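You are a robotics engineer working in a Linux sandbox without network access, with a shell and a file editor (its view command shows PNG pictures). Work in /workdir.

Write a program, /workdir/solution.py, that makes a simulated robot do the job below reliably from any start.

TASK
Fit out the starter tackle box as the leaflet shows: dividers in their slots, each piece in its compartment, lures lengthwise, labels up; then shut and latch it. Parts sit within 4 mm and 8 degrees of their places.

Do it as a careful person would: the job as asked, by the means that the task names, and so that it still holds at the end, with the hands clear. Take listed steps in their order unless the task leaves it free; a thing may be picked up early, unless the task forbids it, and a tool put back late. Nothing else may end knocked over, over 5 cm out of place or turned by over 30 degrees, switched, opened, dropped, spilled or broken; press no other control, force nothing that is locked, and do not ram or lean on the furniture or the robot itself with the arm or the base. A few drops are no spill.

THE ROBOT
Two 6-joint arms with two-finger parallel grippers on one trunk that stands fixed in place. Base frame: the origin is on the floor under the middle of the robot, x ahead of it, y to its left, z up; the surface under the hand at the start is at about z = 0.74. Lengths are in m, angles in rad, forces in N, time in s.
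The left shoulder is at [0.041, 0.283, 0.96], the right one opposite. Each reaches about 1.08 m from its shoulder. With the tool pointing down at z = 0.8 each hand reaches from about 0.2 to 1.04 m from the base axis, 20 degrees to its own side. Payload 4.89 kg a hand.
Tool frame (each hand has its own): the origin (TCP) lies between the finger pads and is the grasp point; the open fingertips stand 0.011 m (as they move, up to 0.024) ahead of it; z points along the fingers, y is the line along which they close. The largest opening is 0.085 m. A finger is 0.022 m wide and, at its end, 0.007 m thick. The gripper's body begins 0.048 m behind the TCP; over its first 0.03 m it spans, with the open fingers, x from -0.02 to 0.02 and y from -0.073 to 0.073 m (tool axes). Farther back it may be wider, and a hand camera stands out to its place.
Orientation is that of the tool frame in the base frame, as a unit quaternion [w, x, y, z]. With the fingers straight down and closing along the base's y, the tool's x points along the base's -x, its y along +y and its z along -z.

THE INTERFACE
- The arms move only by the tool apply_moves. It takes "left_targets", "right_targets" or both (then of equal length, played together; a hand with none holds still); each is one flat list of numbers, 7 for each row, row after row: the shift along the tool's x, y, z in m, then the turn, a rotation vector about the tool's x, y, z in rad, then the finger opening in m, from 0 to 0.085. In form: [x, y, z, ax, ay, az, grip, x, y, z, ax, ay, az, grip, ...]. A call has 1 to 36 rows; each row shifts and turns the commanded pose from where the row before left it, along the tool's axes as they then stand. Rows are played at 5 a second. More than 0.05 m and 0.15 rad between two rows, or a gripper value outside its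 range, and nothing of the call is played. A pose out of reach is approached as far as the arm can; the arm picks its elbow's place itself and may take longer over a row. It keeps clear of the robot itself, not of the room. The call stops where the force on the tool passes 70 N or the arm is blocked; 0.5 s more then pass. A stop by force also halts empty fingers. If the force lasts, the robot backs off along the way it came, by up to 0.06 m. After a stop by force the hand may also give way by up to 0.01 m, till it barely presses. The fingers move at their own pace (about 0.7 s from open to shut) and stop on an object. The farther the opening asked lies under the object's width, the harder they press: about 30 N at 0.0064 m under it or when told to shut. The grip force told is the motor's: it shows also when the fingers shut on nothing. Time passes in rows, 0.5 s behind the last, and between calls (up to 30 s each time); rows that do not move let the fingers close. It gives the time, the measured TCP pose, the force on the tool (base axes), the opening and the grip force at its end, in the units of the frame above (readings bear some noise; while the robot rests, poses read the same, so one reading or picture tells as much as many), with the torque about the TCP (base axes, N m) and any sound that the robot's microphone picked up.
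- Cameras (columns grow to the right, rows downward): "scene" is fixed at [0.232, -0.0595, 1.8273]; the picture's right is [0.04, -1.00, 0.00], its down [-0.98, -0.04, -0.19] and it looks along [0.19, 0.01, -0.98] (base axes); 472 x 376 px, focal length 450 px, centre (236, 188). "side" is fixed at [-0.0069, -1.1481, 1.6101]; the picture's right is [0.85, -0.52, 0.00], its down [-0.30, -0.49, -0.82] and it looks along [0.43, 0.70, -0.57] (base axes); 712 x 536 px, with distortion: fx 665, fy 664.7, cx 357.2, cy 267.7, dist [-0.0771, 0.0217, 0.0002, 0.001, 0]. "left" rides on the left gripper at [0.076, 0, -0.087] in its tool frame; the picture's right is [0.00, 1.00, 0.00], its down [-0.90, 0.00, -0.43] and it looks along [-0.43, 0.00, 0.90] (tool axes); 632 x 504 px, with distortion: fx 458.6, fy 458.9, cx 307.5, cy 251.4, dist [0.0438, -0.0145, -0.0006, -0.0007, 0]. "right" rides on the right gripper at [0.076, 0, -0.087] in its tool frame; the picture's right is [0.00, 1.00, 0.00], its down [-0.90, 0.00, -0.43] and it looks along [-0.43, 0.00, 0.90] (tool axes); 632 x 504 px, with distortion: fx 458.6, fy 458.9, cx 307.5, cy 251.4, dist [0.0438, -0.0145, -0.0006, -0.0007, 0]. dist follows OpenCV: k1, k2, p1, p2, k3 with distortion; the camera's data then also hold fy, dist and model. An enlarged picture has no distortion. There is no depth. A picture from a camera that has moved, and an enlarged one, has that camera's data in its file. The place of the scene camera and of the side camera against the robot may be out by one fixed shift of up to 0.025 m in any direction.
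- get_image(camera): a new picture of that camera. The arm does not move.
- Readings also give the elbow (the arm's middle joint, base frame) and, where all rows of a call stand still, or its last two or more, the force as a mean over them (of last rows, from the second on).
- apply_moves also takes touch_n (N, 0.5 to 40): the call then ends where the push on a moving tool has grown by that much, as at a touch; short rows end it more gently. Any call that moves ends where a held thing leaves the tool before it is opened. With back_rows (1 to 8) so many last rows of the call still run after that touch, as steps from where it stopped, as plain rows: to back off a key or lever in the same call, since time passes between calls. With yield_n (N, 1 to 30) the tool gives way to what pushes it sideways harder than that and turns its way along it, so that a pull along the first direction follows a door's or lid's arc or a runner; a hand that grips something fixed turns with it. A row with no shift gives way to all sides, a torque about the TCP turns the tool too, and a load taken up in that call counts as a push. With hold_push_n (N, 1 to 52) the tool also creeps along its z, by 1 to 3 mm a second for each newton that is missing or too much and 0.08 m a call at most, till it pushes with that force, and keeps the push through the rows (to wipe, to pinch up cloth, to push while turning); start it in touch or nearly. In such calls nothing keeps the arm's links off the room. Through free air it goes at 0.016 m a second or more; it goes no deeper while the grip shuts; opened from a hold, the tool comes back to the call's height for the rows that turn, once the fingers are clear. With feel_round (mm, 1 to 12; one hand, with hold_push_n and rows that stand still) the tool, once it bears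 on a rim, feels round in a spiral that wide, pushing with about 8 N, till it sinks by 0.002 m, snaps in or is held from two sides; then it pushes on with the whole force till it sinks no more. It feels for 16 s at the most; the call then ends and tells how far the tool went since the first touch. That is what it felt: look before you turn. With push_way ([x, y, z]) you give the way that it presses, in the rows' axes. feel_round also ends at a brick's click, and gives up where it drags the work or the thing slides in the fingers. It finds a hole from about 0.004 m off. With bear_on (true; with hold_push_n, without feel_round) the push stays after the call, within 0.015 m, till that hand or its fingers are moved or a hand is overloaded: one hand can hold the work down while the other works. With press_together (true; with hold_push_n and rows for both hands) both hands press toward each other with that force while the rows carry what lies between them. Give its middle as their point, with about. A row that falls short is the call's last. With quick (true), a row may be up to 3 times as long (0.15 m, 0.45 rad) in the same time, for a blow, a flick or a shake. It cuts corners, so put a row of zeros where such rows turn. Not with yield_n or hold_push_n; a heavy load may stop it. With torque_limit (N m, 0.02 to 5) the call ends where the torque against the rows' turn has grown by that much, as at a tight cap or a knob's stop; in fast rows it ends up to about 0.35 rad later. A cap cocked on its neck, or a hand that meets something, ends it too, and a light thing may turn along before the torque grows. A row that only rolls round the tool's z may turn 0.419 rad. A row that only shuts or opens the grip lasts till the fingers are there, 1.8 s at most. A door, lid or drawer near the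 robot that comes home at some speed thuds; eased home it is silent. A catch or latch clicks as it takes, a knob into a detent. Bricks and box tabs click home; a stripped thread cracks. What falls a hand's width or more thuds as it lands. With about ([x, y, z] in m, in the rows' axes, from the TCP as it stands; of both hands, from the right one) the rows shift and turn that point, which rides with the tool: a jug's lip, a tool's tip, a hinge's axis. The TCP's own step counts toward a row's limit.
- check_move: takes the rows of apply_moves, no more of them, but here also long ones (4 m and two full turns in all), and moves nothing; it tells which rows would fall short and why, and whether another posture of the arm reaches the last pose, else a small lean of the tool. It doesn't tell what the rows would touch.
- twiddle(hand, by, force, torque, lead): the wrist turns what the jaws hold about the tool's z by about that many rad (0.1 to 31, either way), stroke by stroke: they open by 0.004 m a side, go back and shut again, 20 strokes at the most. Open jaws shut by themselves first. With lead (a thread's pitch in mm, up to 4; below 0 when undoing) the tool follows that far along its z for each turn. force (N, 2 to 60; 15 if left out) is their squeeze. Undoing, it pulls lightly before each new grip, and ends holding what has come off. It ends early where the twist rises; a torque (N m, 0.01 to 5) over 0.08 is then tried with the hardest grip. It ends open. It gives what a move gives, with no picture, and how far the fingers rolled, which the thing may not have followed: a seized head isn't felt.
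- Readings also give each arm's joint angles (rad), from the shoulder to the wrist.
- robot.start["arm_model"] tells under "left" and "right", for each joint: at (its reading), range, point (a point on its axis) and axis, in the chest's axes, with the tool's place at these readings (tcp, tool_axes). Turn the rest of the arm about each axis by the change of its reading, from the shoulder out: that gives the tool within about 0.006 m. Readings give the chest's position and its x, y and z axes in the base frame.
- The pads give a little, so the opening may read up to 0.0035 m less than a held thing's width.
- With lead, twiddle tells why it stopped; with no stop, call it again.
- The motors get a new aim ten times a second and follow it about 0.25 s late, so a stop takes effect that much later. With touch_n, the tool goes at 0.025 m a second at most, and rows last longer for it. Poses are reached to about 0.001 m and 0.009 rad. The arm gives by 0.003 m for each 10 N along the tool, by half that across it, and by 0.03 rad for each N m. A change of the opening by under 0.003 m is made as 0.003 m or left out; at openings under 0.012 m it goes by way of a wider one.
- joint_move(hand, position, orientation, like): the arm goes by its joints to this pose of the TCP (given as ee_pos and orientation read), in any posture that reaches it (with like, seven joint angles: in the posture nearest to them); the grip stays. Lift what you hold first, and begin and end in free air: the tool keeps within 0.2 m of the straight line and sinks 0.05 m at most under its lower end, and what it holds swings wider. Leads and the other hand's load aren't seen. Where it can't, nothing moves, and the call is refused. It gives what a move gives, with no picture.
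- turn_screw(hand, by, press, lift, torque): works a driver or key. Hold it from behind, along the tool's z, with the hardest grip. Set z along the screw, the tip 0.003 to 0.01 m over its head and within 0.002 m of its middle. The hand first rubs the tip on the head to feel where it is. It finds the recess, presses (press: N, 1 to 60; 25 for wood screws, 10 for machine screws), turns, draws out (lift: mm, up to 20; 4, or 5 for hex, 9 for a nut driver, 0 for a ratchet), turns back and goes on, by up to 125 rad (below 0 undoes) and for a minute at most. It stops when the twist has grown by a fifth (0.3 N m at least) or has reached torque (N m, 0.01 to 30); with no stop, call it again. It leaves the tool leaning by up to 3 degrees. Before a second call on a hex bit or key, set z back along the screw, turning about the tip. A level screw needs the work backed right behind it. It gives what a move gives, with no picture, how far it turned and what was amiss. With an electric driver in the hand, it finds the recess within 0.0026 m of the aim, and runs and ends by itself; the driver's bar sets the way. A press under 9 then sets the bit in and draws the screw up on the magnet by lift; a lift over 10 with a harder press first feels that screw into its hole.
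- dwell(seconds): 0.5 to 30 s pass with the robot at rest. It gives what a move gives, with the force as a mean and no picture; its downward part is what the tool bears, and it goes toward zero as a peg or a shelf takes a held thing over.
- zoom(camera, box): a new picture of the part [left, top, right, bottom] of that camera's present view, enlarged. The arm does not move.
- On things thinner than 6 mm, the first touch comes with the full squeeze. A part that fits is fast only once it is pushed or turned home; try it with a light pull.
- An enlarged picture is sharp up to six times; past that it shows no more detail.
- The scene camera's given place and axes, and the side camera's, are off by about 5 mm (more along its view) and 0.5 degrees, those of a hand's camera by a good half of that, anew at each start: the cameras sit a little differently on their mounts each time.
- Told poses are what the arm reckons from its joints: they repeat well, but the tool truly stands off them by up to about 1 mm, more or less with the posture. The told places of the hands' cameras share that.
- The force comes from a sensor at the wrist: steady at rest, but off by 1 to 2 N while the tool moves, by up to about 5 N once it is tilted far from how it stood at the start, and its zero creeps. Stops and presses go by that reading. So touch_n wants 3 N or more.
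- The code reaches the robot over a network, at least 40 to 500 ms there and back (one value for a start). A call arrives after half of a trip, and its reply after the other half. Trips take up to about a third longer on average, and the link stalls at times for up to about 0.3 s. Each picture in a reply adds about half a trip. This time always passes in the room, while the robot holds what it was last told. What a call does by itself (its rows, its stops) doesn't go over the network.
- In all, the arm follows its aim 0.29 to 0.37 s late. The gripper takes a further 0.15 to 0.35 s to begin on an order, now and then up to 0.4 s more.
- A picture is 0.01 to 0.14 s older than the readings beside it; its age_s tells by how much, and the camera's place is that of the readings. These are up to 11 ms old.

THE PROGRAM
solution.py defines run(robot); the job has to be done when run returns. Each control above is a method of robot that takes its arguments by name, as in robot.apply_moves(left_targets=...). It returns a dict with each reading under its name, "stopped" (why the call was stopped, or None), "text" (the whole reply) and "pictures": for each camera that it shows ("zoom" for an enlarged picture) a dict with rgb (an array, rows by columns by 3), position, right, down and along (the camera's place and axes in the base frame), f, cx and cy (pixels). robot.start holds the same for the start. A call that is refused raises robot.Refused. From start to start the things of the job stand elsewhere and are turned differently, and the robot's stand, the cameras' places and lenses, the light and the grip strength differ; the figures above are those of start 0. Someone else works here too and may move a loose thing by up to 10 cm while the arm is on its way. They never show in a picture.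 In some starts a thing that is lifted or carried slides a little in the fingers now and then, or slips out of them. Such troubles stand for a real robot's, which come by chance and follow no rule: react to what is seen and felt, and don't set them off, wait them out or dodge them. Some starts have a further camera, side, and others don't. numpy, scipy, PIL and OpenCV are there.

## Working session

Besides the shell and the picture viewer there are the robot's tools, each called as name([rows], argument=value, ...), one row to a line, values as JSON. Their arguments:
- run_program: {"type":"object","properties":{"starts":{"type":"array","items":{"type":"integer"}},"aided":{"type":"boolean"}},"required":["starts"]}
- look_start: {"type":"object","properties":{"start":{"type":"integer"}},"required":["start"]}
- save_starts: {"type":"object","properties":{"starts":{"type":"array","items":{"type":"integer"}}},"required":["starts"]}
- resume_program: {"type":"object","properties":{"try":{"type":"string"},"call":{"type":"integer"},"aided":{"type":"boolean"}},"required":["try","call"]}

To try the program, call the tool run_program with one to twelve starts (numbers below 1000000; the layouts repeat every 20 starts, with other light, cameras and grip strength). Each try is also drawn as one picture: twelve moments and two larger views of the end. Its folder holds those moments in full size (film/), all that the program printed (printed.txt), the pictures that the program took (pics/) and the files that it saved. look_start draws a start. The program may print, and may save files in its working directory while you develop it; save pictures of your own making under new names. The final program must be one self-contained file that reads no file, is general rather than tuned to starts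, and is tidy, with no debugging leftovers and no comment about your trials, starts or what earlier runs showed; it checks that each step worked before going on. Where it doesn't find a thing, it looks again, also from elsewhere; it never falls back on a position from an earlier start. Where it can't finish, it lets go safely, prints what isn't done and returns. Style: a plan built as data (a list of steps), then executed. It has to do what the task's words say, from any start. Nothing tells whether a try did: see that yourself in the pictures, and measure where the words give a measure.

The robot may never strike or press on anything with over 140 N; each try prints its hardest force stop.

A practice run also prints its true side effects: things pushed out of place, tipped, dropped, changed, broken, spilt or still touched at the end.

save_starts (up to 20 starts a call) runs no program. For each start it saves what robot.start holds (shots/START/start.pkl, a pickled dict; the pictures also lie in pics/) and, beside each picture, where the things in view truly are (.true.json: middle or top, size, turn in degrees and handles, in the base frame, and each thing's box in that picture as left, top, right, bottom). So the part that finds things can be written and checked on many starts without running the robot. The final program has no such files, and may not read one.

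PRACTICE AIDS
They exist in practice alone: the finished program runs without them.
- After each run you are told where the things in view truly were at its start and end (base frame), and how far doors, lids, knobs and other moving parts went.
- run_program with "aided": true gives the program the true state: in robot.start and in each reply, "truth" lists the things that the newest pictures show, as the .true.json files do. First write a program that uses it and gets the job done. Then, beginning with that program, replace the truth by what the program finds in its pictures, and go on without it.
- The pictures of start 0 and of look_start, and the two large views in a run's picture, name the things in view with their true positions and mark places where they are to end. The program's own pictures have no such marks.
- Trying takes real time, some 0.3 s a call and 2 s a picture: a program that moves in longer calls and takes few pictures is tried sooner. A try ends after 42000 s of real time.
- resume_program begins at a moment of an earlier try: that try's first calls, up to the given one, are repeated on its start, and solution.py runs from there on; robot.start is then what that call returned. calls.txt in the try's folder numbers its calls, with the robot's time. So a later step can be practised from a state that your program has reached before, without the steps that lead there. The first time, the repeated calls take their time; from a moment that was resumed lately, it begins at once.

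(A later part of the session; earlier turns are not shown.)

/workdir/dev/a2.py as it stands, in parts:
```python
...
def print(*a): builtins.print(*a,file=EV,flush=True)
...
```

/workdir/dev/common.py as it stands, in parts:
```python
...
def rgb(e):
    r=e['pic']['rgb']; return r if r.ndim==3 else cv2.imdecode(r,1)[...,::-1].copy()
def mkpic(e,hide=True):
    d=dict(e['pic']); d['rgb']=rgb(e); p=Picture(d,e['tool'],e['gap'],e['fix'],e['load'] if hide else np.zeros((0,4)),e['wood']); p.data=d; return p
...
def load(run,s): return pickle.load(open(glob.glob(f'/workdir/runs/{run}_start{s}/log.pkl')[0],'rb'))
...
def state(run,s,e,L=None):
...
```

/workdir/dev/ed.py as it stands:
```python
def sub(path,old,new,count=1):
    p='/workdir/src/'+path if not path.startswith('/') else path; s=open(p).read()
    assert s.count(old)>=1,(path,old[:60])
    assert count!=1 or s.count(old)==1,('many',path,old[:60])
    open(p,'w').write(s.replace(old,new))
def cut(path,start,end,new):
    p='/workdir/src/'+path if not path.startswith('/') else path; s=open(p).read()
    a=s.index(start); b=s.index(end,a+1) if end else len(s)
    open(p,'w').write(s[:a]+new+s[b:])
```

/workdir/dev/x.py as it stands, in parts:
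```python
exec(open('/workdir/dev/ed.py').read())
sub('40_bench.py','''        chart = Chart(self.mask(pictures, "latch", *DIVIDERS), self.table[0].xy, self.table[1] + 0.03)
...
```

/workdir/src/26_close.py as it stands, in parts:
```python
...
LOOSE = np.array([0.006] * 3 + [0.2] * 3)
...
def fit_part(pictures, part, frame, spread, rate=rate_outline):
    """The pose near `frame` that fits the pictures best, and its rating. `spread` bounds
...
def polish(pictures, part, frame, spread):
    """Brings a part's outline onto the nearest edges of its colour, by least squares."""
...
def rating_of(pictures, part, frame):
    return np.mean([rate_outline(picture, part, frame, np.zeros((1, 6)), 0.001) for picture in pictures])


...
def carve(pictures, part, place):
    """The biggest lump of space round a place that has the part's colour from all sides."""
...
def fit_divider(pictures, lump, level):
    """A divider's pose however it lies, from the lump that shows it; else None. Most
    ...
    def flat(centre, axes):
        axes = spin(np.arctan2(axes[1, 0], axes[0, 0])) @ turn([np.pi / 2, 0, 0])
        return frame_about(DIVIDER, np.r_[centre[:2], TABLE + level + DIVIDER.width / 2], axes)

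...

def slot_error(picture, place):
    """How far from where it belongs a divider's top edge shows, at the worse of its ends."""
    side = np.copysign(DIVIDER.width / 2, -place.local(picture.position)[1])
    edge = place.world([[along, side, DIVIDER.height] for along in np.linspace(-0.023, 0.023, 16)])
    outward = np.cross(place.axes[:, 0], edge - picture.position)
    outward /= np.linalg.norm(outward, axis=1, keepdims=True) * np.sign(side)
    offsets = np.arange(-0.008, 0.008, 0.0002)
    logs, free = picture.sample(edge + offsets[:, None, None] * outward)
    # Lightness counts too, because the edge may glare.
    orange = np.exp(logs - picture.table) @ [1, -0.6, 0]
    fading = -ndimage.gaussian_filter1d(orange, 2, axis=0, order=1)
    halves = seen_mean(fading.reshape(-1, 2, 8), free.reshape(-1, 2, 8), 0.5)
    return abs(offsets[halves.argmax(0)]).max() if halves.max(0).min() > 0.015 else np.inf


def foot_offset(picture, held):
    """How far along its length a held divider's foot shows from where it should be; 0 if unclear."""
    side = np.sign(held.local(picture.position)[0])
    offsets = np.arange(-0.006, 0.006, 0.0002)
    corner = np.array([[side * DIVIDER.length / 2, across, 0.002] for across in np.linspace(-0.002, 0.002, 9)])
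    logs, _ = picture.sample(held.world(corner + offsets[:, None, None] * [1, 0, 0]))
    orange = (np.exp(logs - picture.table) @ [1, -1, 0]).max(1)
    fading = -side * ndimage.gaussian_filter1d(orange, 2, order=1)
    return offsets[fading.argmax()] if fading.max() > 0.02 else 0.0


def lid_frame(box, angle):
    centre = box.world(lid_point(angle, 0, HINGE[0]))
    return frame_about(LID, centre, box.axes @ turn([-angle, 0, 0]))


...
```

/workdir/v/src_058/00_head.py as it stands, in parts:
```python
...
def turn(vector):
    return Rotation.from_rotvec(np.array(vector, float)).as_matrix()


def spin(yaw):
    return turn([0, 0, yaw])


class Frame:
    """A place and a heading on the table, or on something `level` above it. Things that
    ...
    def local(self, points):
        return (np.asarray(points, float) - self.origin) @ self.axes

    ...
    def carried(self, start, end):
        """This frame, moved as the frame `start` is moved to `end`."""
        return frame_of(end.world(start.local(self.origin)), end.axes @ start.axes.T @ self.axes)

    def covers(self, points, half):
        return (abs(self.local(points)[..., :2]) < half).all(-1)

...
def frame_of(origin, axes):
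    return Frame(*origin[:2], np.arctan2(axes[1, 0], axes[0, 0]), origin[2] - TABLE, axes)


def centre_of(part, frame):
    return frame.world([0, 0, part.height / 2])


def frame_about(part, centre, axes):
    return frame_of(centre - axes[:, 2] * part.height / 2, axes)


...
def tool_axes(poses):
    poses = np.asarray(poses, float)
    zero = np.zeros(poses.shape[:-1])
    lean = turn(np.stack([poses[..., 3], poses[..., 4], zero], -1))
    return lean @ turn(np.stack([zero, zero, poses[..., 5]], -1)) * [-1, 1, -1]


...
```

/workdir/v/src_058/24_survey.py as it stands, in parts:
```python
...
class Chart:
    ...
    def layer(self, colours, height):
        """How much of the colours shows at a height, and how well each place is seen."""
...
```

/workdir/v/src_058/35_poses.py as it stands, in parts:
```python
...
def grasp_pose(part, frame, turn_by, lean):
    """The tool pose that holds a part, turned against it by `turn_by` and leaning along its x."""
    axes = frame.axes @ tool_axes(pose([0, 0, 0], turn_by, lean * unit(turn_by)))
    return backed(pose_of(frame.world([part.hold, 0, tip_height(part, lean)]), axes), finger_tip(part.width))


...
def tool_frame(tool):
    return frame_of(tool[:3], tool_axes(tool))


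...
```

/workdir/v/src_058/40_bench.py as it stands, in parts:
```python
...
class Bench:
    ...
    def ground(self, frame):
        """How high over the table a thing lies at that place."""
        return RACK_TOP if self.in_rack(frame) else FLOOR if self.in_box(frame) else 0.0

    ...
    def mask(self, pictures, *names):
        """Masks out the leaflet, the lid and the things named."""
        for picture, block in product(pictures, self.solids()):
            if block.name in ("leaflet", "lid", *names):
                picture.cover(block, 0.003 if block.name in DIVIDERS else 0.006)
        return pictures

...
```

resume_program(try="059_start331", call=330, aided=true)

```text
start 331: the program ran to its end; ended at 781 s after 3 calls; force stops 0; side effects: none; picture: runs/061_start331/film.png
truly, at the start (base frame, m): starter tackle box middle [0.67, -0.047, 0.76], turned -108.0 degrees; divider middle [0.732, 0.353, 0.762], turned -99.0 degrees; divider middle [0.726, 0.319, 0.762], turned -99.0 degrees; divider middle [0.721, 0.286, 0.762], turned -99.0 degrees; divider middle [0.715, 0.252, 0.762], turned -99.0 degrees; divider middle [0.71, 0.219, 0.762], turned -99.0 degrees; divider middle [0.704, 0.185, 0.762], turned -99.0 degrees; leader spool middle [0.95, 0.263, 0.749], turned 123.0 degrees; popper middle [0.543, -0.254, 0.749], turned -86.0 degrees; split shot tin middle [0.61, 0.319, 0.75], turned -12.0 degrees; bead jar middle [0.483, 0.129, 0.754], turned 79.0 degrees; bobber middle [0.66, -0.385, 0.756], turned 149.0 degrees; crankbait middle [0.555, -0.403, 0.748], turned -92.0 degrees; crankbait middle [0.858, -0.283, 0.748], turned 105.0 degrees; cannonball sinker middle [0.682, -0.258, 0.753], turned 165.0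 degrees; hook tin middle [0.564, 0.408, 0.75], turned -51.0 degrees
truly, at the end (base frame, m): starter tackle box middle [0.672, -0.047, 0.76], turned -107.0 degrees; divider middle [0.747, -0.012, 0.761], turned -107.0 degrees; divider middle [0.714, -0.118, 0.761], turned -107.0 degrees; divider middle [0.689, 0.006, 0.761], turned 73.0 degrees; divider middle [0.667, -0.064, 0.761], turned -108.0 degrees; divider middle [0.71, 0.219, 0.762], turned -99.0 degrees; divider middle [0.704, 0.186, 0.762], turned -99.0 degrees; leader spool middle [0.95, 0.263, 0.749], turned 123.0 degrees; popper middle [0.543, -0.254, 0.749], turned -86.0 degrees; split shot tin middle [0.61, 0.319, 0.75], turned -12.0 degrees; bead jar middle [0.483, 0.129, 0.754], turned 79.0 degrees; bobber middle [0.66, -0.385, 0.756], turned 149.0 degrees; crankbait middle [0.555, -0.403, 0.748], turned -92.0 degrees; crankbait middle [0.858, -0.283, 0.748], turned 105.0 degrees; cannonball sinker middle [0.682, -0.258, 0.753], turned 165.0 degrees; hook tin middle [0.564, 0.408, 0.75], turned -51.0 degrees
{'time': 779.6, 'left_ee_pos': [0.6703, -0.0518, 0.8036], 'left_orientation': [0.003, 0.147, 0.989, 0.0], 'left_wrist_force': [-0.2, 0.1, 1.8], 'left_moment': [-0.05, -0.1, 0.01], 'left_finger_gap': 0.0141, 'left_finger_force': 0.0, 'left_joint angles': [0.483, 0.848, 0.0, 1.246, 2.1, 1.573, 0.188], 'stopped': "stopped in row 6 (left hand): the force on the tool changed by as much as was asked; the commanded pose now lies on the row's line, as far along as the tool got"}
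{'time': 780.6, 'left_ee_pos': [0.6705, -0.052, 0.8432], 'left_orientation': [0.003, 0.147, 0.989, 0.0], 'left_wrist_force': [-0.3, -0.1, -0.3], 'left_moment': [0.01, -0.08, -0.01], 'left_finger_gap': 0.0141, 'left_finger_force': 0.0, 'left_joint angles': [0.485, 0.803, 0.0, 1.22, 2.028, 1.574, 0.188], 'stopped': None}
```

```bash
cd /workdir && awk '($2>1303 && $2<1318)' runs/059_start349/calls.txt | cut -c1-150; sed -n '/DROP divider 1/,/ > stow divider 2/p' runs/059_start349/events.txt | grep "all \|STOP" | cut -c1-140; echo; sed -n '/DROP divider 5/,$p' runs/059_start281/events.txt | cut -c1-150 | head -50; echo;  sed -n '/DROP divider 6/,$p' runs/059_start290/events.txt | cut -c1-150 | head -24
```

```text
555 1306.8 s apply_moves
556 1308.2 s apply_moves
557 1309.1 s apply_moves
558 1310.4 s apply_moves
559 1311.9 s apply_moves
560 1313.3 s apply_moves
561 1314.6 s apply_moves
562 1315.9 s apply_moves
563 1317.4 s apply_moves
  111 all divider 1 [0.3 0.4 2.9] tilt 89 true 90 box [-67.4  62.5  21.9] plate
  159 all divider 1 [ 0.  -0.2  3.7] tilt 86 true 90 box [-68.6  61.7  21.7] plate
  211 all divider 1 [0.5 0.1 3.2] tilt 87 true 90 box [-73.2  60.5  21.2] plate
  262 all divider 1 [-0.2 -1.1  0. ] tilt 90 true 90 box [-78.4  61.1   5. ] plate
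  308 all divider 1 [-0.4 -1.   0. ] tilt 90 true 90 box [-78.6  61.2   5. ] plate
  357 all divider 1 [-0.2 -0.7  0. ] tilt 90 true 90 box [-77.8  61.4   5. ] plate
  411 all divider 1 [-0.3 -0.6  0. ] tilt 90 true 90 box [-78.4  60.7   5. ] plate
  468 all divider 1 [-0.3 -0.5  0. ] tilt 90 true 90 box [-78.4  60.8   5. ] plate

  865 DROP divider 5 box [-82.   54.2  16. ] tilt 90 yaw -179 from [-57.8  44.1 183.3]
stow divider 5: dropped divider 5
  889 MISS all divider 5 at [-57.9  46.2   4. ] true []
  930 MISS all divider 5 at [-98.   53.4   4. ] true []
  964 MISS all divider 5 at [-97.6  62.6   4. ] true []
  995 MISS all divider 5 at [-96.1  44.2   4. ] true []
  1054 MISS all divider 5 at [-80.4  51.9   4. ] true []
  1088 MISS all divider 5 at [-76.2  63.5   4. ] true []
  1124 MISS all divider 5 at [-90.1  43.9   4. ] true []
  1176 MISS all divider 5 at [-87.9  34.7   4. ] true []
  1211 MISS all divider 5 at [-87.2  43.5   4. ] true []
  1241 MISS all divider 5 at [-41.9 337.8   0. ] true []
stow divider 5: the divider 5 is nowhere to be seen
  1274 MISS all divider 5 at [-57.8  45.9   4. ] true []
  1317 MISS all divider 5 at [-98.1  53.2   4. ] true []
  1349 MISS all divider 5 at [-97.6  62.5   4. ] true []
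  1382 ALLERR divider 5 [-1.2  4.6 31.7] tilt 70 true 90 box [-82.9  60.7  47.7] divider
  1382 pick left divider 0 lean 0.15  room 7.8
stow divider 5: the fingers missed the divider 5
  1428 ALLERR divider 5 [10.8  1.5 -2.9] tilt 88 true 90 box [-71.1  56.7  13.1] plate
  1428 pick left plate 0 lean 0  room 1.5
stow divider 5: the fingers missed the divider 5
  1482 MISS all divider 5 at [-71.2  74.1   4. ] true []
  1522 MISS all divider 5 at [-97.3  59.5   4. ] true []
  1556 MISS all divider 5 at [-95.4  50.3   4. ] true []
  1588 MISS all divider 5 at [-70.1  66.3   4. ] true []
  1644 MISS all divider 5 at [-82.9  52.5   4. ] true []
  1675 MISS all divider 5 at [-82.4  61.3   4. ] true []
  1707 MISS all divider 5 at [-90.1  43.8   4. ] true []
  1754 MISS all divider 5 at [-87.8  34.7   4. ] true []
  1787 MISS all divider 5 at [-41.1 340.9   0. ] true []
  1812 MISS all divider 5 at [-38.9 331.6   0. ] true []
stow divider 5: the divider 5 is nowhere to be seen
  1847 MISS all divider 5 at [-71.2  74.3   4. ] true []
  1888 ALLERR divider 5 [-0.7  6.8 30.3] tilt 69 true 90 box [-82.9  63.2  46.3] divider
  1888 drag divider 5 [12.4 -6.4  0. ] 33
  1907 touch -5.8
stow divider 5: the divider 5 had to be drawn clear
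  1940 MISS all divider 5 at [-66.8  63.    4. ] true []
  1983 MISS all divider 5 at [-97.6  56.2   4. ] true []
  2014 MISS all divider 5 at [-94.1  65.2   4. ] true []
  2045 MISS all divider 5 at [-96.   44.5   4. ] true []
  2100 MISS all divider 5 at [-73.   63.5   4. ] true []
  2133 MISS all divider 5 at [-80.3  52.1   4. ] true []
  2166 ALLERR divider 5 [ 0.9  5.4 29.9] tilt 70 true 90 box [-81.6  61.7  45.9] divider
  2166 pick right divider 0 lean -0.15  room 6.3
stow divider 5: the fingers missed the divider 5
  2197 BOX False 0.0 look_at_box
  2224 MISS all divider 5 at [-65.4  61.4   4. ] true []
  2264 all divider 5 [ 2.1 -0.2  0.6] tilt 90 true 90 box [-80.8  56.4  16.6] plate

  1233 DROP divider 6 box [ 12.2 -60.9  22. ] tilt 91 yaw 70 from [ 14.6 -79.  136.5]
stow divider 6: dropped divider 6
  1252 all divider 6 [ 0.  -1.4  2.7] tilt 84 true 91 box [ 12.2 -59.7  24.7] plate
  1252 pick left plate 1 lean 0  room 1.7
stow divider 6: the fingers missed the divider 6
  1305 all divider 6 [ 0.8 -1.   0.3] tilt 90 true 91 box [ 12.5 -60.2  22.3] plate
  1305 pick left plate 1 lean -0.15  room 0.9
stow divider 6: the fingers missed the divider 6
  1345 BOX True 4.4 look_at_box
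  1368 MISS all divider 6 at [ 34.7 -66.1   4. ] true []
  1404 MISS all divider 6 at [  6.8 -69.8   4. ] true []
  1434 MISS all divider 6 at [  6.9 -54.3   4. ] true []
  1464 MISS all divider 6 at [  9.2 -45.8   4. ] true []
  1511 MISS all divider 6 at [  5.7 -60.5   4. ] true []
  1540 MISS all divider 6 at [  3.1 -69.    4. ] true []
  1568 MISS all divider 6 at [  8.6 -48.6   4. ] true []
stow divider 6: the divider 6 is nowhere to be seen
  1606 MISS all divider 6 at [ 34.8 -66.2   4. ] true []
  1640 MISS all divider 6 at [  6.9 -69.6   4. ] true []
  1667 MISS all divider 6 at [  7.7 -51.4   4. ] true []
  1694 MISS all divider 6 at [ 10.2 -42.9   4. ] true []
  1740 MISS all divider 6 at [  5.7 -60.3   4. ] true []
  1770 MISS all divider 6 at [  0.4 -68.2   4. ] true []
  1804 MISS all divider 6 at [  8.6 -48.5   4. ] true []
```

```bash
cd /workdir && cat > /tmp/w5.py <<'E'
exec(open('/workdir/dev/common.py').read())
cols=[]
for s,t0 in ((349,300),(281,866),(290,1345)):
    L=load('059',s); E=[e for e in L if e['name']=='examine_all_round' and e['time']>t0][:4]
    cols.append(np.hstack([cv2.resize(rgb(e)[130:380,170:450],None,fx=1.35,fy=1.35) for e in E]))
cv2.imwrite('/tmp/end.png',np.vstack(cols)[...,::-1])
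E
python /tmp/w5.py
```

```text
(no output)
```

View /tmp/end.png

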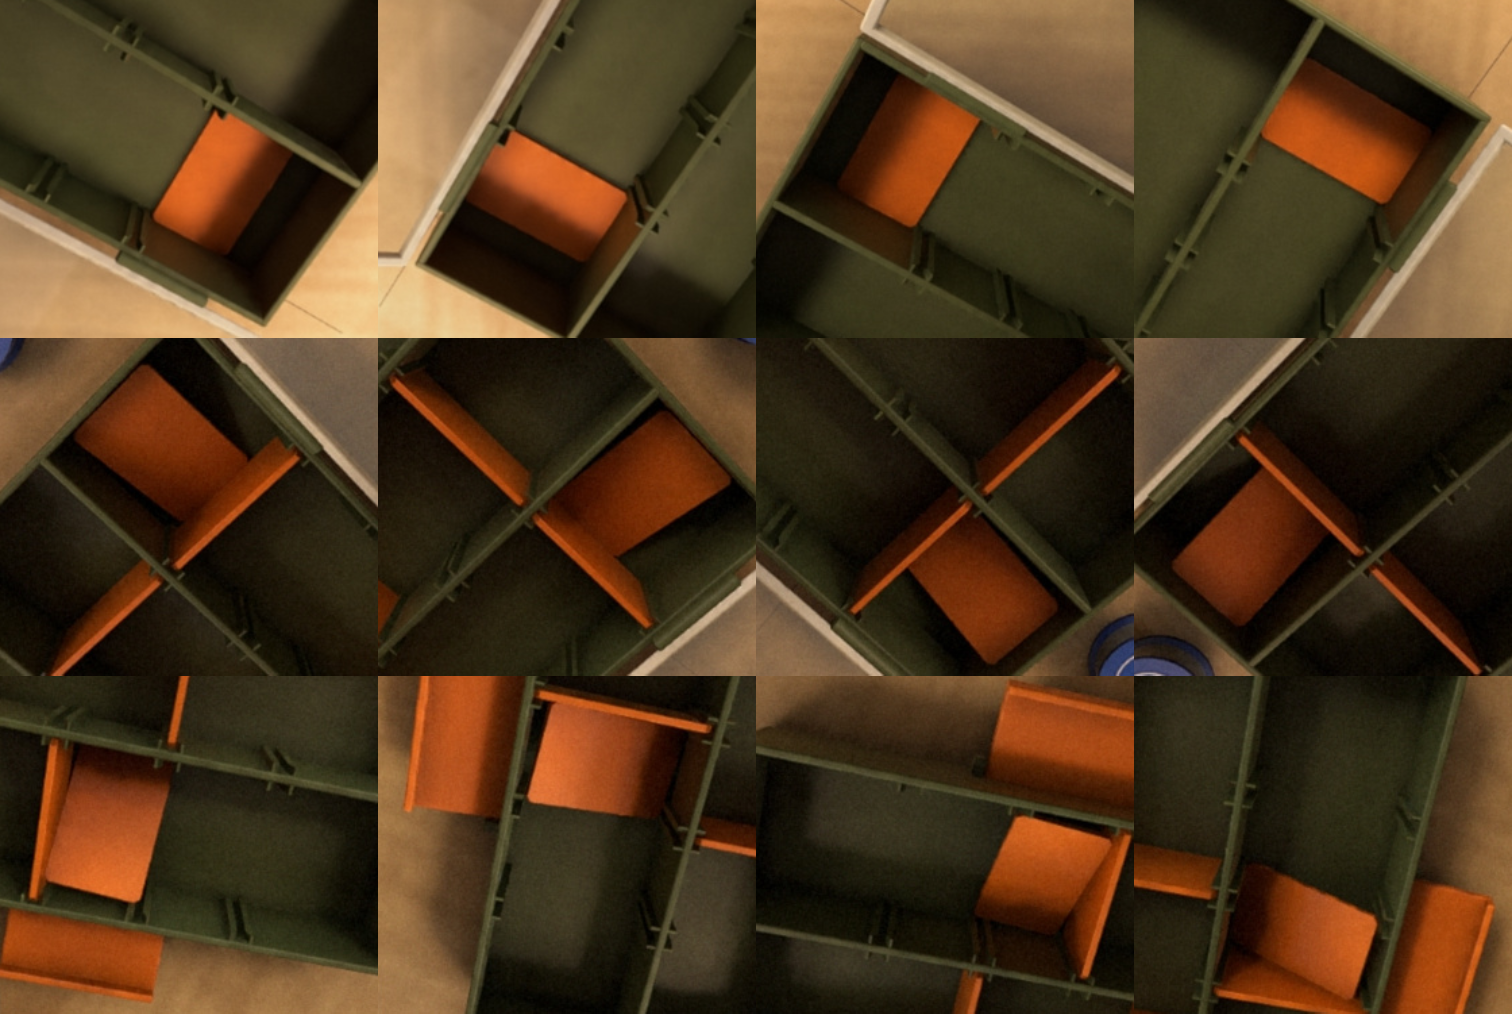

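```bash
cd /workdir && sed -n '/^def seen_mean/,/^def fit_divider/p' src/26_close.py
```

```text
def seen_mean(values, free, least=0.6):
    """The mean over what is in view, lowered if that is less than the share `least`."""
    return (values * free).sum(-1) / np.maximum(free.sum(-1), least * free.shape[-1])


def colour_step(picture, part, inner, outer):
    """How clearly the part's colour ends between pairs of points (1 is clear), and
    whether both are in view."""
    tint, light, free = picture.tints(np.stack([inner, outer]))
    off = np.min([np.linalg.norm(tint - TINTS[colour], axis=-1) for colour in part.colours], axis=0)
    step = (off[1] - off[0]) / (off[1] + off[0] + 0.15) + part.relief * (light[0] - light[1])
    return step / (0.4 + part.relief / 2), free.all(0)


def rate_outline(picture, part, frame, changes, reach):
    """For each change of the pose, from -1 to 1: does the part's colour end at its outline?"""
    outline, outward = silhouette(picture, frame.world(surface(part)))
    inner, outer = (displaced(outline + out * outward, centre_of(part, frame), changes)
                    for out in (-min(reach, 0.4 * part.width), reach))
    step, free = colour_step(picture, part, inner, outer)
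    return seen_mean(np.clip(step, -1, 1), free)


def rate_label(picture, part, frame, changes, _):
    """For each change of the pose, from -1 to 1: does the label's ring show?"""
    probes = frame.world([np.c_[circle(part.ring + more, 40), np.full(40, part.height)]
                          for more in (0, -0.0011, 0.0011)])
    _, light, free = picture.tints(displaced(probes, centre_of(part, frame), changes))
    light = -light if "yellow" in part.colours else light
    return seen_mean(np.clip((light[:, 0] - light[:, 1:].max(1)) / 0.25, -0.3, 1), free.all(1))


def rate_border(picture, part, frame, changes, reach):
    """For each change of the pose, from -1 to 1: does the lid's white border show?"""
    corners = np.array([[-1, 1], [-1, -1], [1, -1], [1, 1]]) * (BOX_HALF - 0.002)
    corners = frame.world(np.c_[corners, np.full(4, 0.75 * part.height)])
    sides = np.repeat(np.diff(corners, axis=0), 16, axis=0)
    border = np.repeat(corners[:3], 16, axis=0) + sides * np.tile(np.linspace(0.03, 0.97, 16), 3)[:, None]
    across = np.cross(sides, border - picture.position)
    across *= (0.003 + reach) / np.linalg.norm(across, axis=1, keepdims=True)
    probes = border + np.array([0, -1, 1])[:, None, None] * across
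    tint, light, free = picture.tints(displaced(probes, centre_of(part, frame), changes))
    white = light - np.linalg.norm(tint, axis=-1)
    rating = np.clip((white[:, 0] - np.maximum(white[:, 1:].max(1), -0.9)) / 0.25, -0.3, 1)
    return seen_mean(rating, free.all(1), 0.25)


def fit_part(pictures, part, frame, spread, rate=rate_outline):
    """The pose near `frame` that fits the pictures best, and its rating. `spread` bounds
    the search: shifts along and turns about the base's axes."""
    chance, spread = np.random.default_rng(0), np.array(spread, float)
    for count in (2500, 600, 400, 300, 200, 200):
        changes = chance.uniform(-1, 1, (count, 6)) * spread
        changes[0] = 0
        reach = np.clip(0.4 * spread[0], 0.0008, 0.003)
        ratings = np.mean([rate(picture, part, frame, changes, reach) for picture in pictures], axis=0)
        best = changes[np.argsort(-ratings)[:1 if count > 200 else 4]].mean(0)
        frame = changed(part, frame, best)
        spread /= 2.2
    return frame, ratings.max()


def polish(pictures, part, frame, spread):
    """Brings a part's outline onto the nearest edges of its colour, by least squares."""
    spread = np.array(spread, float)
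    for reach in (0.003, 0.002, 0.0012, 0.0012):
        offsets, slopes, wanted = np.linspace(-reach, reach, 31), [], []
        for picture in pictures:
            outline, outward = silhouette(picture, frame.world(surface(part)), 100)
            probes = outline + offsets[:, None, None] * outward
            step, free = colour_step(picture, part, probes - 0.0006 * outward, probes + 0.0006 * outward)
            peak = np.maximum(step - 0.6 * step.max(0), 0) + 1e-9
            weight = np.clip(2 * step.max(0) - 0.5, 0, 1) * free.all(0) / 4e-4
            slopes.append(np.c_[outward, np.cross(outline - centre_of(part, frame), outward)] * weight[:, None])
            wanted.append(offsets @ peak / peak.sum(0) * weight)
        slopes, wanted = np.concatenate(slopes) * spread, np.concatenate(wanted)
        fit = least_squares(lambda share: np.r_[slopes @ share - wanted, share], np.zeros(6), loss="cauchy")
        frame = changed(part, frame, fit.x * spread)
    return frame


def rating_of(pictures, part, frame):
    return np.mean([rate_outline(picture, part, frame, np.zeros((1, 6)), 0.001) for picture in pictures])


def colour_share(picture, part, frame):
    """How much of what shows of the part has its colour."""
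    centre = centre_of(part, frame)
    outline, _ = silhouette(picture, frame.world(surface(part)))
    tones, free = picture.tones(np.concatenate([centre + (outline - centre) * k for k in (0.5, 0.7)]))
    return seen_mean(likeness(tones, *part.colours), free)


def fit_upright(pictures, part, frame, reach):
    """Fits a part that stands or lies the right way up: its pose and the rating."""
    spread = [reach, reach, 0, 0, 0, {"lure": 25 * reach, "divider": 12 * reach}.get(part.kind, 0)]
    starts = [frame, frame.shifted(0, 2 * part.axis, np.pi)] if part.kind == "lure" else [frame]
    rate = {"tin": rate_label, "ball": rate_edges}.get(part.kind, rate_outline)
    return max((fit_part(pictures, part, start, spread, rate) for start in starts), key=lambda fit: fit[1])


def shaded(part):
    """How a piece looks on the box's dark floor, where orange dividers tint what is white."""
    return part._replace(colours=("cream",) if part.colours == ("white",) else part.colours, relief=0.8)


def recognise(pictures, part, frame, reach):
    """The pose of a part that is the right way up within reach of `frame`, else None."""
    frame, rating = fit_upright(pictures, part, frame, reach)
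    share = np.mean([colour_share(picture, part, frame) for picture in pictures])
    least_rating, least_share = LEAST_FIT[part.kind]
    return frame if rating > least_rating and share > least_share else None


def carve(pictures, part, place):
    """The biggest lump of space round a place that has the part's colour from all sides."""
    points = np.stack([place.world(grid(0.09, 0.09, 0.002, z - place.level)) for z in np.arange(0, 0.08, 0.002)])
    views = [picture.tones(points) for picture in pictures]
    against = sum((1 - likeness(tones, *part.colours)) * free for tones, free in views)
    lumps, _ = ndimage.label((against < 0.5) & (sum(free * 1 for _, free in views) > 1))
    return points[lumps == 1 + np.bincount(lumps.ravel(), minlength=2)[1:].argmax()]


def fit_divider(pictures, lump, level):
```

```bash
cd /workdir && cat > dev/flat.py <<'E'
exec(open('/workdir/dev/common.py').read())
import os
def collect():
    out=[]
    for f in sorted(glob.glob('/workdir/runs/05[1469]_start*/log.pkl')):
        run,s=f.split('/')[-2].split('_start'); L=pickle.load(open(f,'rb')); i=0; last=None; n=0
        while i<len(L)-3:
            E=L[i:i+4]
            if all(e['name']=='examine_all_round' for e in E) and E[0]['part'] in DIVIDERS:
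                i+=4; e=E[-1]; seen={k:frame_of(*v) for k,v in e['seen'].items()}
                A=np.zeros((3,3)); b=np.zeros(3)
                for x in E: a=np.array(x['pic']['along']); M=np.eye(3)-np.outer(a,a); A+=M; b+=M@x['pic']['position']
                at=np.linalg.solve(A,b)
                D=[t for t in e['truth'] if t['name']=='divider' and not any(k in DIVIDERS and np.linalg.norm(centre_of(DIVIDER,f)-t['centre'])<.005 for k,f in seen.items())]
                if not D: continue
                t=min(D,key=lambda t:np.linalg.norm(t['centre']-at))
                if np.linalg.norm((t['centre']-at)[:2])>.05: continue
                key=tuple(np.round(np.array(t['centre'])*250)); n=n+1 if key==last else 0; last=key
                if n<3: out.append(dict(run=run,s=int(s),E=E,at=at,t=t))
            else: i+=1
    return out
if not os.path.exists('/workdir/dev/flat.pkl'): pickle.dump(collect(),open('/workdir/dev/flat.pkl','wb'))
F=pickle.load(open('/workdir/dev/flat.pkl','rb'))
def setup(x):
    job=state(x['run'],x['s'],x['E'][-1]); P=[mkpic(e) for e in x['E']]
    for p in P: p.hides=job.hidden
    fr=Frame(*x['at'][:2],0); return job,P,Frame(*fr.xy,0,job.ground(fr))
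E
cat > /tmp/w6.py <<'E'
exec(open('/workdir/dev/flat.py').read())
print(len(F))
for x in F:
    if (x['run'],x['s']) in (('059',281),('059',290)) and x['E'][0]['time']>(860 if x['s']==281 else 1340):
        job,P,fr=setup(x); lump=carve(job.mask(P,'latch',*DIVIDERS),GLARING,fr); c=np.array(x['t']['centre'])
        f=len(lump)>100 and fit_divider(P,lump,FLOOR)
        tf=max((frame_about(DIVIDER,c,spin(job.box.yaw+y)@turn([np.pi/2,0,0])) for y in (0,np.pi/2)),key=lambda f:rating_of(P,GLARING,f))
        print(x['s'],x['E'][0]['time'],len(lump),len(lump) and (lump.mean(0)-c)*1e3,f and (centre_of(DIVIDER,f)-c)*1e3,'true rating %.2f'%rating_of(P,GLARING,tf),'polished %.2f'%rating_of(P,GLARING,polish(P,GLARING,tf,LOOSE)))
E
python /tmp/w6.py
```

```text
491
281 871.3 8232 [-1.78 -0.03  7.61] None true rating 0.40 polished 0.68
281 912.8 7362 [-0.97  0.36  8.69] None true rating 0.27 polished 0.78
281 946.1 7306 [-0.82  0.79  8.27] None true rating 0.38 polished 0.78
281 1463.3 8239 [-0.47  0.55  8.85] None true rating 0.52 polished 0.72
281 1504.6 7473 [0.17 0.47 8.71] [ 1.42  7.16 30.16] true rating 0.33 polished 0.75
281 1538.7 7528 [0.18 0.06 8.51] None true rating 0.32 polished 0.76
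290 1352.4 6221 [-1.37  0.7   8.19] None true rating 0.18 polished 0.44
290 1388.3 5416 [-0.58  4.57 11.47] None true rating 0.22 polished 0.52
290 1418.5 5079 [-0.75  4.14 11.5 ] None true rating 0.19 polished 0.51
```

```bash
cd /workdir && nproc && cat > /tmp/w7.py <<'E'
exec(open('/workdir/dev/flat.py').read())
from multiprocessing import Pool
def cands(pictures, lump, level):
    def flat(centre, axes):
        axes = spin(np.arctan2(axes[1, 0], axes[0, 0])) @ turn([np.pi / 2, 0, 0])
        return frame_about(DIVIDER, np.r_[centre[:2], TABLE + level + DIVIDER.width / 2], axes)
    centre, axes = lump.mean(0), np.linalg.eigh(np.cov(lump.T))[1][:, [2, 0, 1]]
    axes *= np.linalg.det(axes)
    starts = [(frame_about(DIVIDER, centre, axes @ turn([roll, 0, 0])), LOOSE, 0.0) for roll in ALL_ROUND[:6]]
    starts.append((flat(centre, axes), LOOSE * [1, 1, 0, 0, 0, 1], 0.08))
    widest=Counter(lump[:,2]).most_common(1)[0][0]; layer=lump[lump[:,2]==widest]
    a=np.linalg.eigh(np.cov(layer[:,:2].T))[1][:,1]; yaw=np.arctan2(a[1],a[0])
    for dy in (0,np.pi/2):
        starts.append((frame_about(DIVIDER, layer.mean(0), spin(yaw+dy)@turn([np.pi/2,0,0])), LOOSE*[1,1,1,.3,.3,1], 0.0))
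    out=[]
    for start, spread, favour in starts:
        frame, _ = fit_part(pictures, GLARING, start, 2 * spread)
        frame = polish(pictures, GLARING, polish(pictures, GLARING, frame, spread), spread)
        out.append([rating_of(pictures, GLARING, frame),favour,*centre_of(DIVIDER, frame),np.degrees(np.arccos(abs(frame.axes[2,2])))])
    return np.array(out)
def one(i):
    x=F[i]; job,P,fr=setup(x); lump=carve(job.mask(P,'latch',*DIVIDERS),GLARING,fr)
    if len(lump)<=100: return None
    level=job.ground(Frame(*lump.mean(0)[:2],0)); return cands(P,lump,level),level
idx=[i for i,x in enumerate(F) if x['run']=='059' or i%3==0]
with Pool(4) as p: R=p.map(one,idx,4)
pickle.dump((idx,R),open('/tmp/w7.pkl','wb'))
E
grep -n "^LOOSE" src/*.py; time OMP_NUM_THREADS=1 OPENBLAS_NUM_THREADS=1 timeout 560 python /tmp/w7.py
```

```text
2
src/26_close.py:6:LOOSE = np.array([0.006] * 3 + [0.2] * 3)
real	9m20.022s
user	0m0.745s
sys	0m0.390s
```

```bash
cd /workdir && pkill -f w7.py; sed -i 's/^idx=.*/cv2.setNumThreads(0); idx=[i for i,x in enumerate(F) if x["run"]=="059" or i%4==0]/; s/^with Pool.*/import sys; k=int(sys.argv[1]); idx=idx[k::2]; R=[one(i) for i in idx]/; s#/tmp/w7.pkl.#/tmp/w7_%d.pkl'"'"'%k#' /tmp/w7.py; tail -3 /tmp/w7.py; export OMP_NUM_THREADS=1 OPENBLAS_NUM_THREADS=1; time (timeout 570 python /tmp/w7.py 0 & timeout 570 python /tmp/w7.py 1; wait); ls -la /tmp/w7_*
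```

```text
cv2.setNumThreads(0); idx=[i for i,x in enumerate(F) if x["run"]=="059" or i%4==0]
import sys; k=int(sys.argv[1]); idx=idx[k::2]; R=[one(i) for i in idx]
pickle.dump((idx,R),open('/tmp/w7_%d.pkl'%k,'wb'))
real	9m30.026s
user	17m28.073s
sys	1m20.894s
ls: cannot access '/tmp/w7_*': No such file or directory
```

```bash
cd /workdir && python - <<'E'
s=open('/tmp/w7.py').read(); s=s[:s.index('cv2.setNumThreads')]
s+='''cv2.setNumThreads(0); k=int(sys.argv[1]); out={}
last=None; idx=[]
for i,x in enumerate(F):
    key=(x['run'],x['s'],*np.round(np.array(x['t']['centre'])*100)); inbox=Frame(*x['E'][0]['box']).covers(np.array(x['t']['centre']),BOX_HALF)
    if inbox and (key!=last or (x['run']=='059' and x['s'] in (281,290) and x['E'][0]['time']>860)): idx.append(i)
    last=key
print(len(idx),flush=True)
for i in idx[::-1][k::2]:
    out[i]=one(i); pickle.dump(out,open('/tmp/w7_%d.pkl'%k,'wb'))
'''
open('/tmp/w7.py','w').write(s)
E
export OMP_NUM_THREADS=1 OPENBLAS_NUM_THREADS=1; time (timeout 560 python /tmp/w7.py 0 & timeout 560 python /tmp/w7.py 1; wait); cat > /tmp/w8.py <<'E'
exec(open('/workdir/dev/flat.py').read())
R={**pickle.load(open('/tmp/w7_0.pkl','rb')),**pickle.load(open('/tmp/w7_1.pkl','rb'))}; print(len(R))
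def pick(C,level,thr=.5):
    ok=(C[:,0]>thr)&(C[:,4]>TABLE+level-.003)
    return C[ok][(C[ok,0]+C[ok,1]).argmax()] if ok.any() else None
for name,sel,thr in (('old',slice(0,7),.5),('+1',slice(0,8),.5),('+2',slice(0,9),.5),('+1 .42',slice(0,8),.42),('+2 .42',slice(0,9),.42)):
    n=Counter()
    for i,r in R.items():
        if r is None: n['nolump']+=1; continue
        c=pick(r[0][sel],r[1],thr); n['miss' if c is None else 'ok' if np.linalg.norm(c[2:5]-F[i]['t']['centre'])<.0045 else 'bad']+=1
    print(name,dict(n))
for i,r in sorted(R.items()):
    if r is None: continue
    c=pick(r[0][:7],r[1]); t=F[i]['t']
    if c is None or np.linalg.norm(c[2:5]-t['centre'])>.0045:
        print(F[i]['run'],F[i]['s'],F[i]['E'][0]['time'],'tilt',t['tilt'],'z %.0f'%((t['centre'][2]-TABLE)*1e3),'rat',r[0][:,0],'err',(np.linalg.norm(r[0][:,2:5]-t['centre'],axis=1)*1e3).astype(int))
E
python /tmp/w8.py
```

```text
241
241
119
old {'bad': 8, 'ok': 83, 'miss': 28}
+1 {'ok': 94, 'bad': 6, 'miss': 19}
+2 {'ok': 95, 'bad': 5, 'miss': 19}
+1 .42 {'ok': 95, 'bad': 7, 'miss': 17}
+2 .42 {'ok': 96, 'bad': 6, 'miss': 17}
051 290 6934.1 tilt 90 z 7 rat [0.2  0.21 0.23 0.32 0.24 0.29 0.22 0.23 0.22] err [39 58 59 60 55 33 29 54 56]
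051 290 7115.7 tilt 90 z 7 rat [0.14 0.26 0.31 0.32 0.35 0.27 0.22 0.35 0.21] err [40 27 28 26 27 28 29 26 28]
051 290 7148.9 tilt 90 z 5 rat [0.27 0.22 0.3  0.18 0.23 0.2  0.17 0.37 0.27] err [21 19 14 15 12 14 11 26  5]
051 290 7193.0 tilt 90 z 7 rat [0.12 0.24 0.33 0.32 0.36 0.27 0.22 0.29 0.21] err [29 25 23 23 24 29 24 27 27]
051 290 7267.2 tilt 90 z 5 rat [0.19 0.28 0.31 0.17 0.27 0.13 0.25 0.35 0.23] err [24 21 10 13 10 14 23 25 11]
051 290 7300.0 tilt 90 z 8 rat [0.24 0.18 0.24 0.29 0.27 0.17 0.26 0.3  0.18] err [28 34 17  9 28 18 14 16 10]
051 290 7350.0 tilt 90 z 5 rat [0.18 0.29 0.22 0.35 0.11 0.13 0.18 0.24 0.19] err [28 19 16 34 12 19  6 12  7]
051 290 7383.2 tilt 90 z 7 rat [0.16 0.15 0.37 0.33 0.22 0.23 0.23 0.15 0.23] err [45 40 27 60 29 42 26 57 60]
051 290 7416.1 tilt 90 z 8 rat [0.23 0.28 0.35 0.35 0.25 0.19 0.14 0.36 0.29] err [22 20 17 18 15 40 28 41 14]
051 290 7458.7 tilt 90 z 7 rat [0.11 0.29 0.32 0.31 0.38 0.28 0.29 0.38 0.27] err [23 25 28 28 23 31 24 23 29]
051 290 7529.9 tilt 90 z 5 rat [0.18 0.3  0.24 0.29 0.25 0.17 0.25 0.09 0.2 ] err [28 23 13  9 22 12 24 12 10]
051 290 7560.3 tilt 90 z 8 rat [0.24 0.25 0.27 0.34 0.18 0.21 0.24 0.36 0.27] err [30 28 13 12 29 14 42 41 13]
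051 290 7608.3 tilt 90 z 7 rat [0.18 0.2  0.29 0.37 0.26 0.25 0.25 0.35 0.18] err [44 25 26 23 27 29 27 26 28]
051 290 7639.4 tilt 90 z 5 rat [0.17 0.24 0.38 0.21 0.37 0.18 0.28 0.37 0.19] err [22 29 25 15 25 16 26 25 24]
051 290 7670.4 tilt 90 z 7 rat [0.16 0.18 0.22 0.27 0.3  0.24 0.2  0.32 0.15] err [34 45 24 49 25 32 28 26 24]
051 290 7802.1 tilt 90 z 5 rat [0.2  0.19 0.19 0.3  0.38 0.39 0.24 0.35 0.2 ] err [24 25 24 17 26 27 28 25 24]
051 290 7943.5 tilt 90 z 7 rat [0.14 0.24 0.38 0.28 0.38 0.27 0.22 0.37 0.21] err [32 26 26 26 26 32 27 25 23]
051 295 773.5 tilt 90 z 32 rat [0.6  0.6  0.29 0.2  0.15 0.6  0.15 0.18 0.25] err [ 5  4  2  9 12  4 28 16 20]
051 295 1109.0 tilt 90 z 16 rat [0.45 0.47 0.29 0.23 0.24 0.28 0.24 0.67 0.43] err [28 33 27 15 20 14 15  2 14]
051 295 1743.8 tilt 90 z 5 rat [0.51 0.48 0.29 0.32 0.25 0.55 0.52 0.87 0.47] err [27 18 23 23 28 16 16  2 15]
056 339 984.1 tilt 0 z 21 rat [ 0.64  0.47  0.28  0.21 -0.06  0.34  0.21  0.1   0.12] err [ 5  7 11 22 25 14 17 29 21]
059 262 752.1 tilt 0 z 21 rat [0.73 0.45 0.21 0.31 0.38 0.73 0.19 0.16 0.07] err [ 4  6  8 23  7  4 18  9 23]
059 281 871.3 tilt 90 z 16 rat [0.27 0.32 0.2  0.29 0.37 0.29 0.23 0.94 0.48] err [20 12 28 21 16  6 11  1 16]
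059 281 912.8 tilt 90 z 16 rat [0.46 0.25 0.45 0.39 0.39 0.3  0.17 0.78 0.33] err [28 20 13 10 14 22 15  1 17]
059 281 946.1 tilt 90 z 16 rat [0.21 0.21 0.15 0.43 0.4  0.23 0.19 0.78 0.32] err [20 18 17 10 15 26 12  2 12]
059 281 1463.3 tilt 90 z 16 rat [0.32 0.29 0.3  0.26 0.29 0.26 0.24 0.86 0.43] err [13  6 20 15 13 12 12  1 14]
059 281 1504.6 tilt 90 z 16 rat [0.54 0.28 0.39 0.39 0.17 0.23 0.09 0.75 0.32] err [31 25 13 10  9 13 11  2 16]
059 281 1538.7 tilt 90 z 16 rat [0.25 0.32 0.19 0.37 0.3  0.15 0.06 0.76 0.25] err [19 28 20  9 19 12 15  1 11]
059 290 1237.3 tilt 91 z 22 rat [0.22 0.29 0.32 0.31 0.24 0.21 0.33 0.55 0.51] err [23  2 24 15  6  2 17  8 16]
059 290 1288.7 tilt 91 z 22 rat [0.31 0.24 0.18 0.56 0.43 0.5  0.36 0.56 0.46] err [17  8 15  6  7  4 17  6 16]
059 290 1352.4 tilt 90 z 18 rat [0.34 0.15 0.21 0.21 0.31 0.31 0.21 0.48 0.36] err [29  8  5  1 14 17 13  3 11]
059 290 1388.3 tilt 90 z 18 rat [0.33 0.2  0.21 0.25 0.32 0.25 0.2  0.53 0.38] err [27 11 25 13 17 23 15  1 10]
059 290 1418.5 tilt 90 z 18 rat [0.33 0.18 0.24 0.2  0.16 0.4  0.21 0.43 0.36] err [30  6 17 15 10 25 13 12 11]
059 331 95.8 tilt 90 z 5 rat [0.32 0.31 0.35 0.28 0.39 0.27 0.52 0.5  0.86] err [31 34 29 17 26 22 16 16  1]
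059 331 1027.1 tilt 90 z 41 rat [0.33 0.26 0.27 0.27 0.3  0.43 0.11 0.68 0.25] err [16 22 22 22 23 28 41  1 16]
059 349 1214.6 tilt 90 z 18 rat [0.45 0.31 0.41 0.54 0.54 0.21 0.35 0.8  0.49] err [29 22 14  8  8 13 13  2 16]
real	9m20.038s
user	17m4.773s
sys	1m23.519s
```

```bash
cd /workdir && python - <<'E'
exec(open('dev/ed.py').read())
cut('26_close.py','def fit_divider','def slot_error','''def heading_of(points):
    """The yaw along which the points spread most."""
    x, y = np.linalg.eigh(np.cov(points[:, :2].T))[1][:, 1]
    return np.arctan2(y, x)


def fit_divider(pictures, lump, level):
    """A divider's pose however it lies, from the lump that shows it; else None. Most likely it
    lies flat: on what is `level` over the table, or caught between walls where the lump is widest."""
    def flat(centre, yaw, z=TABLE + level + DIVIDER.width / 2):
        return frame_about(DIVIDER, np.r_[centre[:2], z], spin(yaw) @ turn([np.pi / 2, 0, 0]))

    centre, axes = lump.mean(0), np.linalg.eigh(np.cov(lump.T))[1][:, [2, 0, 1]]
    axes *= np.linalg.det(axes)
    (widest, _), = Counter(lump[:, 2]).most_common(1)
    layer = lump[lump[:, 2] == widest]
    starts = [(frame_about(DIVIDER, centre, axes @ turn([roll, 0, 0])), LOOSE, 0.0) for roll in ALL_ROUND[:6]]
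    starts += [(flat(layer.mean(0), yaw, widest), LOOSE * [1, 1, 1, 0.3, 0.3, 1], 0.0)
               for yaw in heading_of(layer) + ALL_ROUND[:4:3]]
    starts.append((flat(centre, np.arctan2(axes[1, 0], axes[0, 0])), LOOSE * [1, 1, 0, 0, 0, 1], 0.08))
    best = (0.0, None)
    for start, spread, favour in starts:
        frame, _ = fit_part(pictures, GLARING, start, 2 * spread)
        frame = polish(pictures, GLARING, polish(pictures, GLARING, frame, spread), spread)
        rating, centre = rating_of(pictures, GLARING, frame) + favour, centre_of(DIVIDER, frame)
        if rating > max(best[0], 0.5 + favour) and centre[2] > TABLE + level - 0.003:
            axes = frame.axes * ([1, 1, 1] if frame.axes[2, 2] > 0 else [-1, 1, -1])
            frame = frame_about(DIVIDER, centre, axes if axes[2, 1] > 0 else axes * [-1, -1, 1])
            nearly_flat = frame.axes[2, 1] > 0.995 and centre[2] < TABLE + level + 0.005
            best = rating, flat(centre, frame.yaw) if nearly_flat else frame
    return best[1]


''')
E
cat > /tmp/w9.py <<'E'
exec(open('/workdir/dev/held.py').read())
import inspect
src=tools.src(); body=src[src.index('def foot_offset'):src.index('def lid_frame')]
fs={}
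for r in (6,8,10):
    g=dict(globals()); exec(body.replace('-0.006, 0.006',f'-{r/1000}, {r/1000}'),g); fs[r]=g['foot_offset']
R=[]
for h in H:
    e=h['e']; p=mkpic(e); tool=e['tool']; A=tool_axes(tool); yaw=np.arctan2(-A[1,0],-A[0,0]); f=Frame(0,0,yaw)
    g=min((grasp_pose(DIVIDER,f,0,l) for l in LEANS),key=lambda g:np.abs(tool_axes(g)-A).max())
    held=f.carried(tool_frame(g),tool_frame(tool)); true=held.local(h['d']['centre'])-[0,0,.0175]
    R.append([h['s'],true[0]*1e3,true[2]*1e3,h['d']['tilt']]+[fs[r](p,held)*1e3 for r in fs])
R=np.array(R)
for k in range(3): d=abs(R[:,4+k]-R[:,1]); print(np.percentile(d,[50,90,99,100]),(d>2).sum(),(R[:,4+k]==0).sum())
print(R[(abs(R[:,4]-R[:,6])>.3)])
E
python /tmp/w9.py; cat > /tmp/w10.py <<'E'
exec(open('/workdir/dev/flat.py').read())
for x in [x for x in F if x['run']=='059'][::9]:
    job,P,fr=setup(x); lump=carve(job.mask(P,'latch',*DIVIDERS),GLARING,fr); t0=time.time()
    f=len(lump)>100 and fit_divider(P,lump,job.ground(Frame(*lump.mean(0)[:2],0)))
    print(x['s'],x['E'][0]['time'],x['t']['tilt'],f and ((centre_of(DIVIDER,f)-x['t']['centre'])*1e3,round(f.axes[2,1],2)),'%.1f s'%(time.time()-t0))
E
python /tmp/w10.py; python dev/lint.py
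```

```text
[0.57 1.54 6.81 7.76] 21 12
[0.57 1.54 6.7  7.76] 20 11
[ 0.57  1.52  2.95 13.98] 18 7
[[230.    -4.78  26.53  21.     0.     0.     9.2 ]
 [235.    -6.05  -3.93   1.     0.    -7.6   -8.2 ]
 [235.    -7.13  -3.02   3.     0.     0.    -8.8 ]
 [236.     7.27   0.32   0.     0.     0.     8.2 ]
 [236.     7.76   2.85   7.     0.     0.     9.2 ]]
262 110.9 90 (array([-0.25, -0.58,  0.  ]), np.float64(1.0)) 11.4 s
268 492.3 90 (array([ 0.15, -0.65,  0.  ]), np.float64(1.0)) 11.7 s
281 128.4 0 (array([ 0.24, -1.62,  2.79]), np.float64(0.0)) 11.9 s
281 1504.6 90 (array([1.67, 0.47, 1.07]), np.float64(0.93)) 10.2 s
290 731.3 90 False 0.0 s
290 1418.5 90 None 10.5 s
331 807.1 90 (array([-1.03,  0.93,  1.71]), np.float64(0.01)) 11.5 s
349 246.8 90 (array([ 0.75, -1.45,  0.  ]), np.float64(1.0)) 11.1 s
349 1102.2 90 (array([ 0.54, -0.17,  2.23]), np.float64(0.89)) 11.7 s
unused []
no attr set()
long [] lines 2712
```

```bash
cd /workdir && python - <<'E'
exec(open('dev/ed.py').read())
sub('26_close.py','offsets = np.arange(-0.006, 0.006, 0.0002)','offsets = np.arange(-0.01, 0.01, 0.0002)')
E
python dev/lint.py; cat src/*.py > solution.py; cp -r src v/src_062; python -c "exec(open('solution.py').read()); print(len(PLAN), PATIENCE)"; diff -r v/src_052 src | grep -c '^[<>]'
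```

```text
unused []
no attr set()
long [] lines 2712
9 5000
93
```

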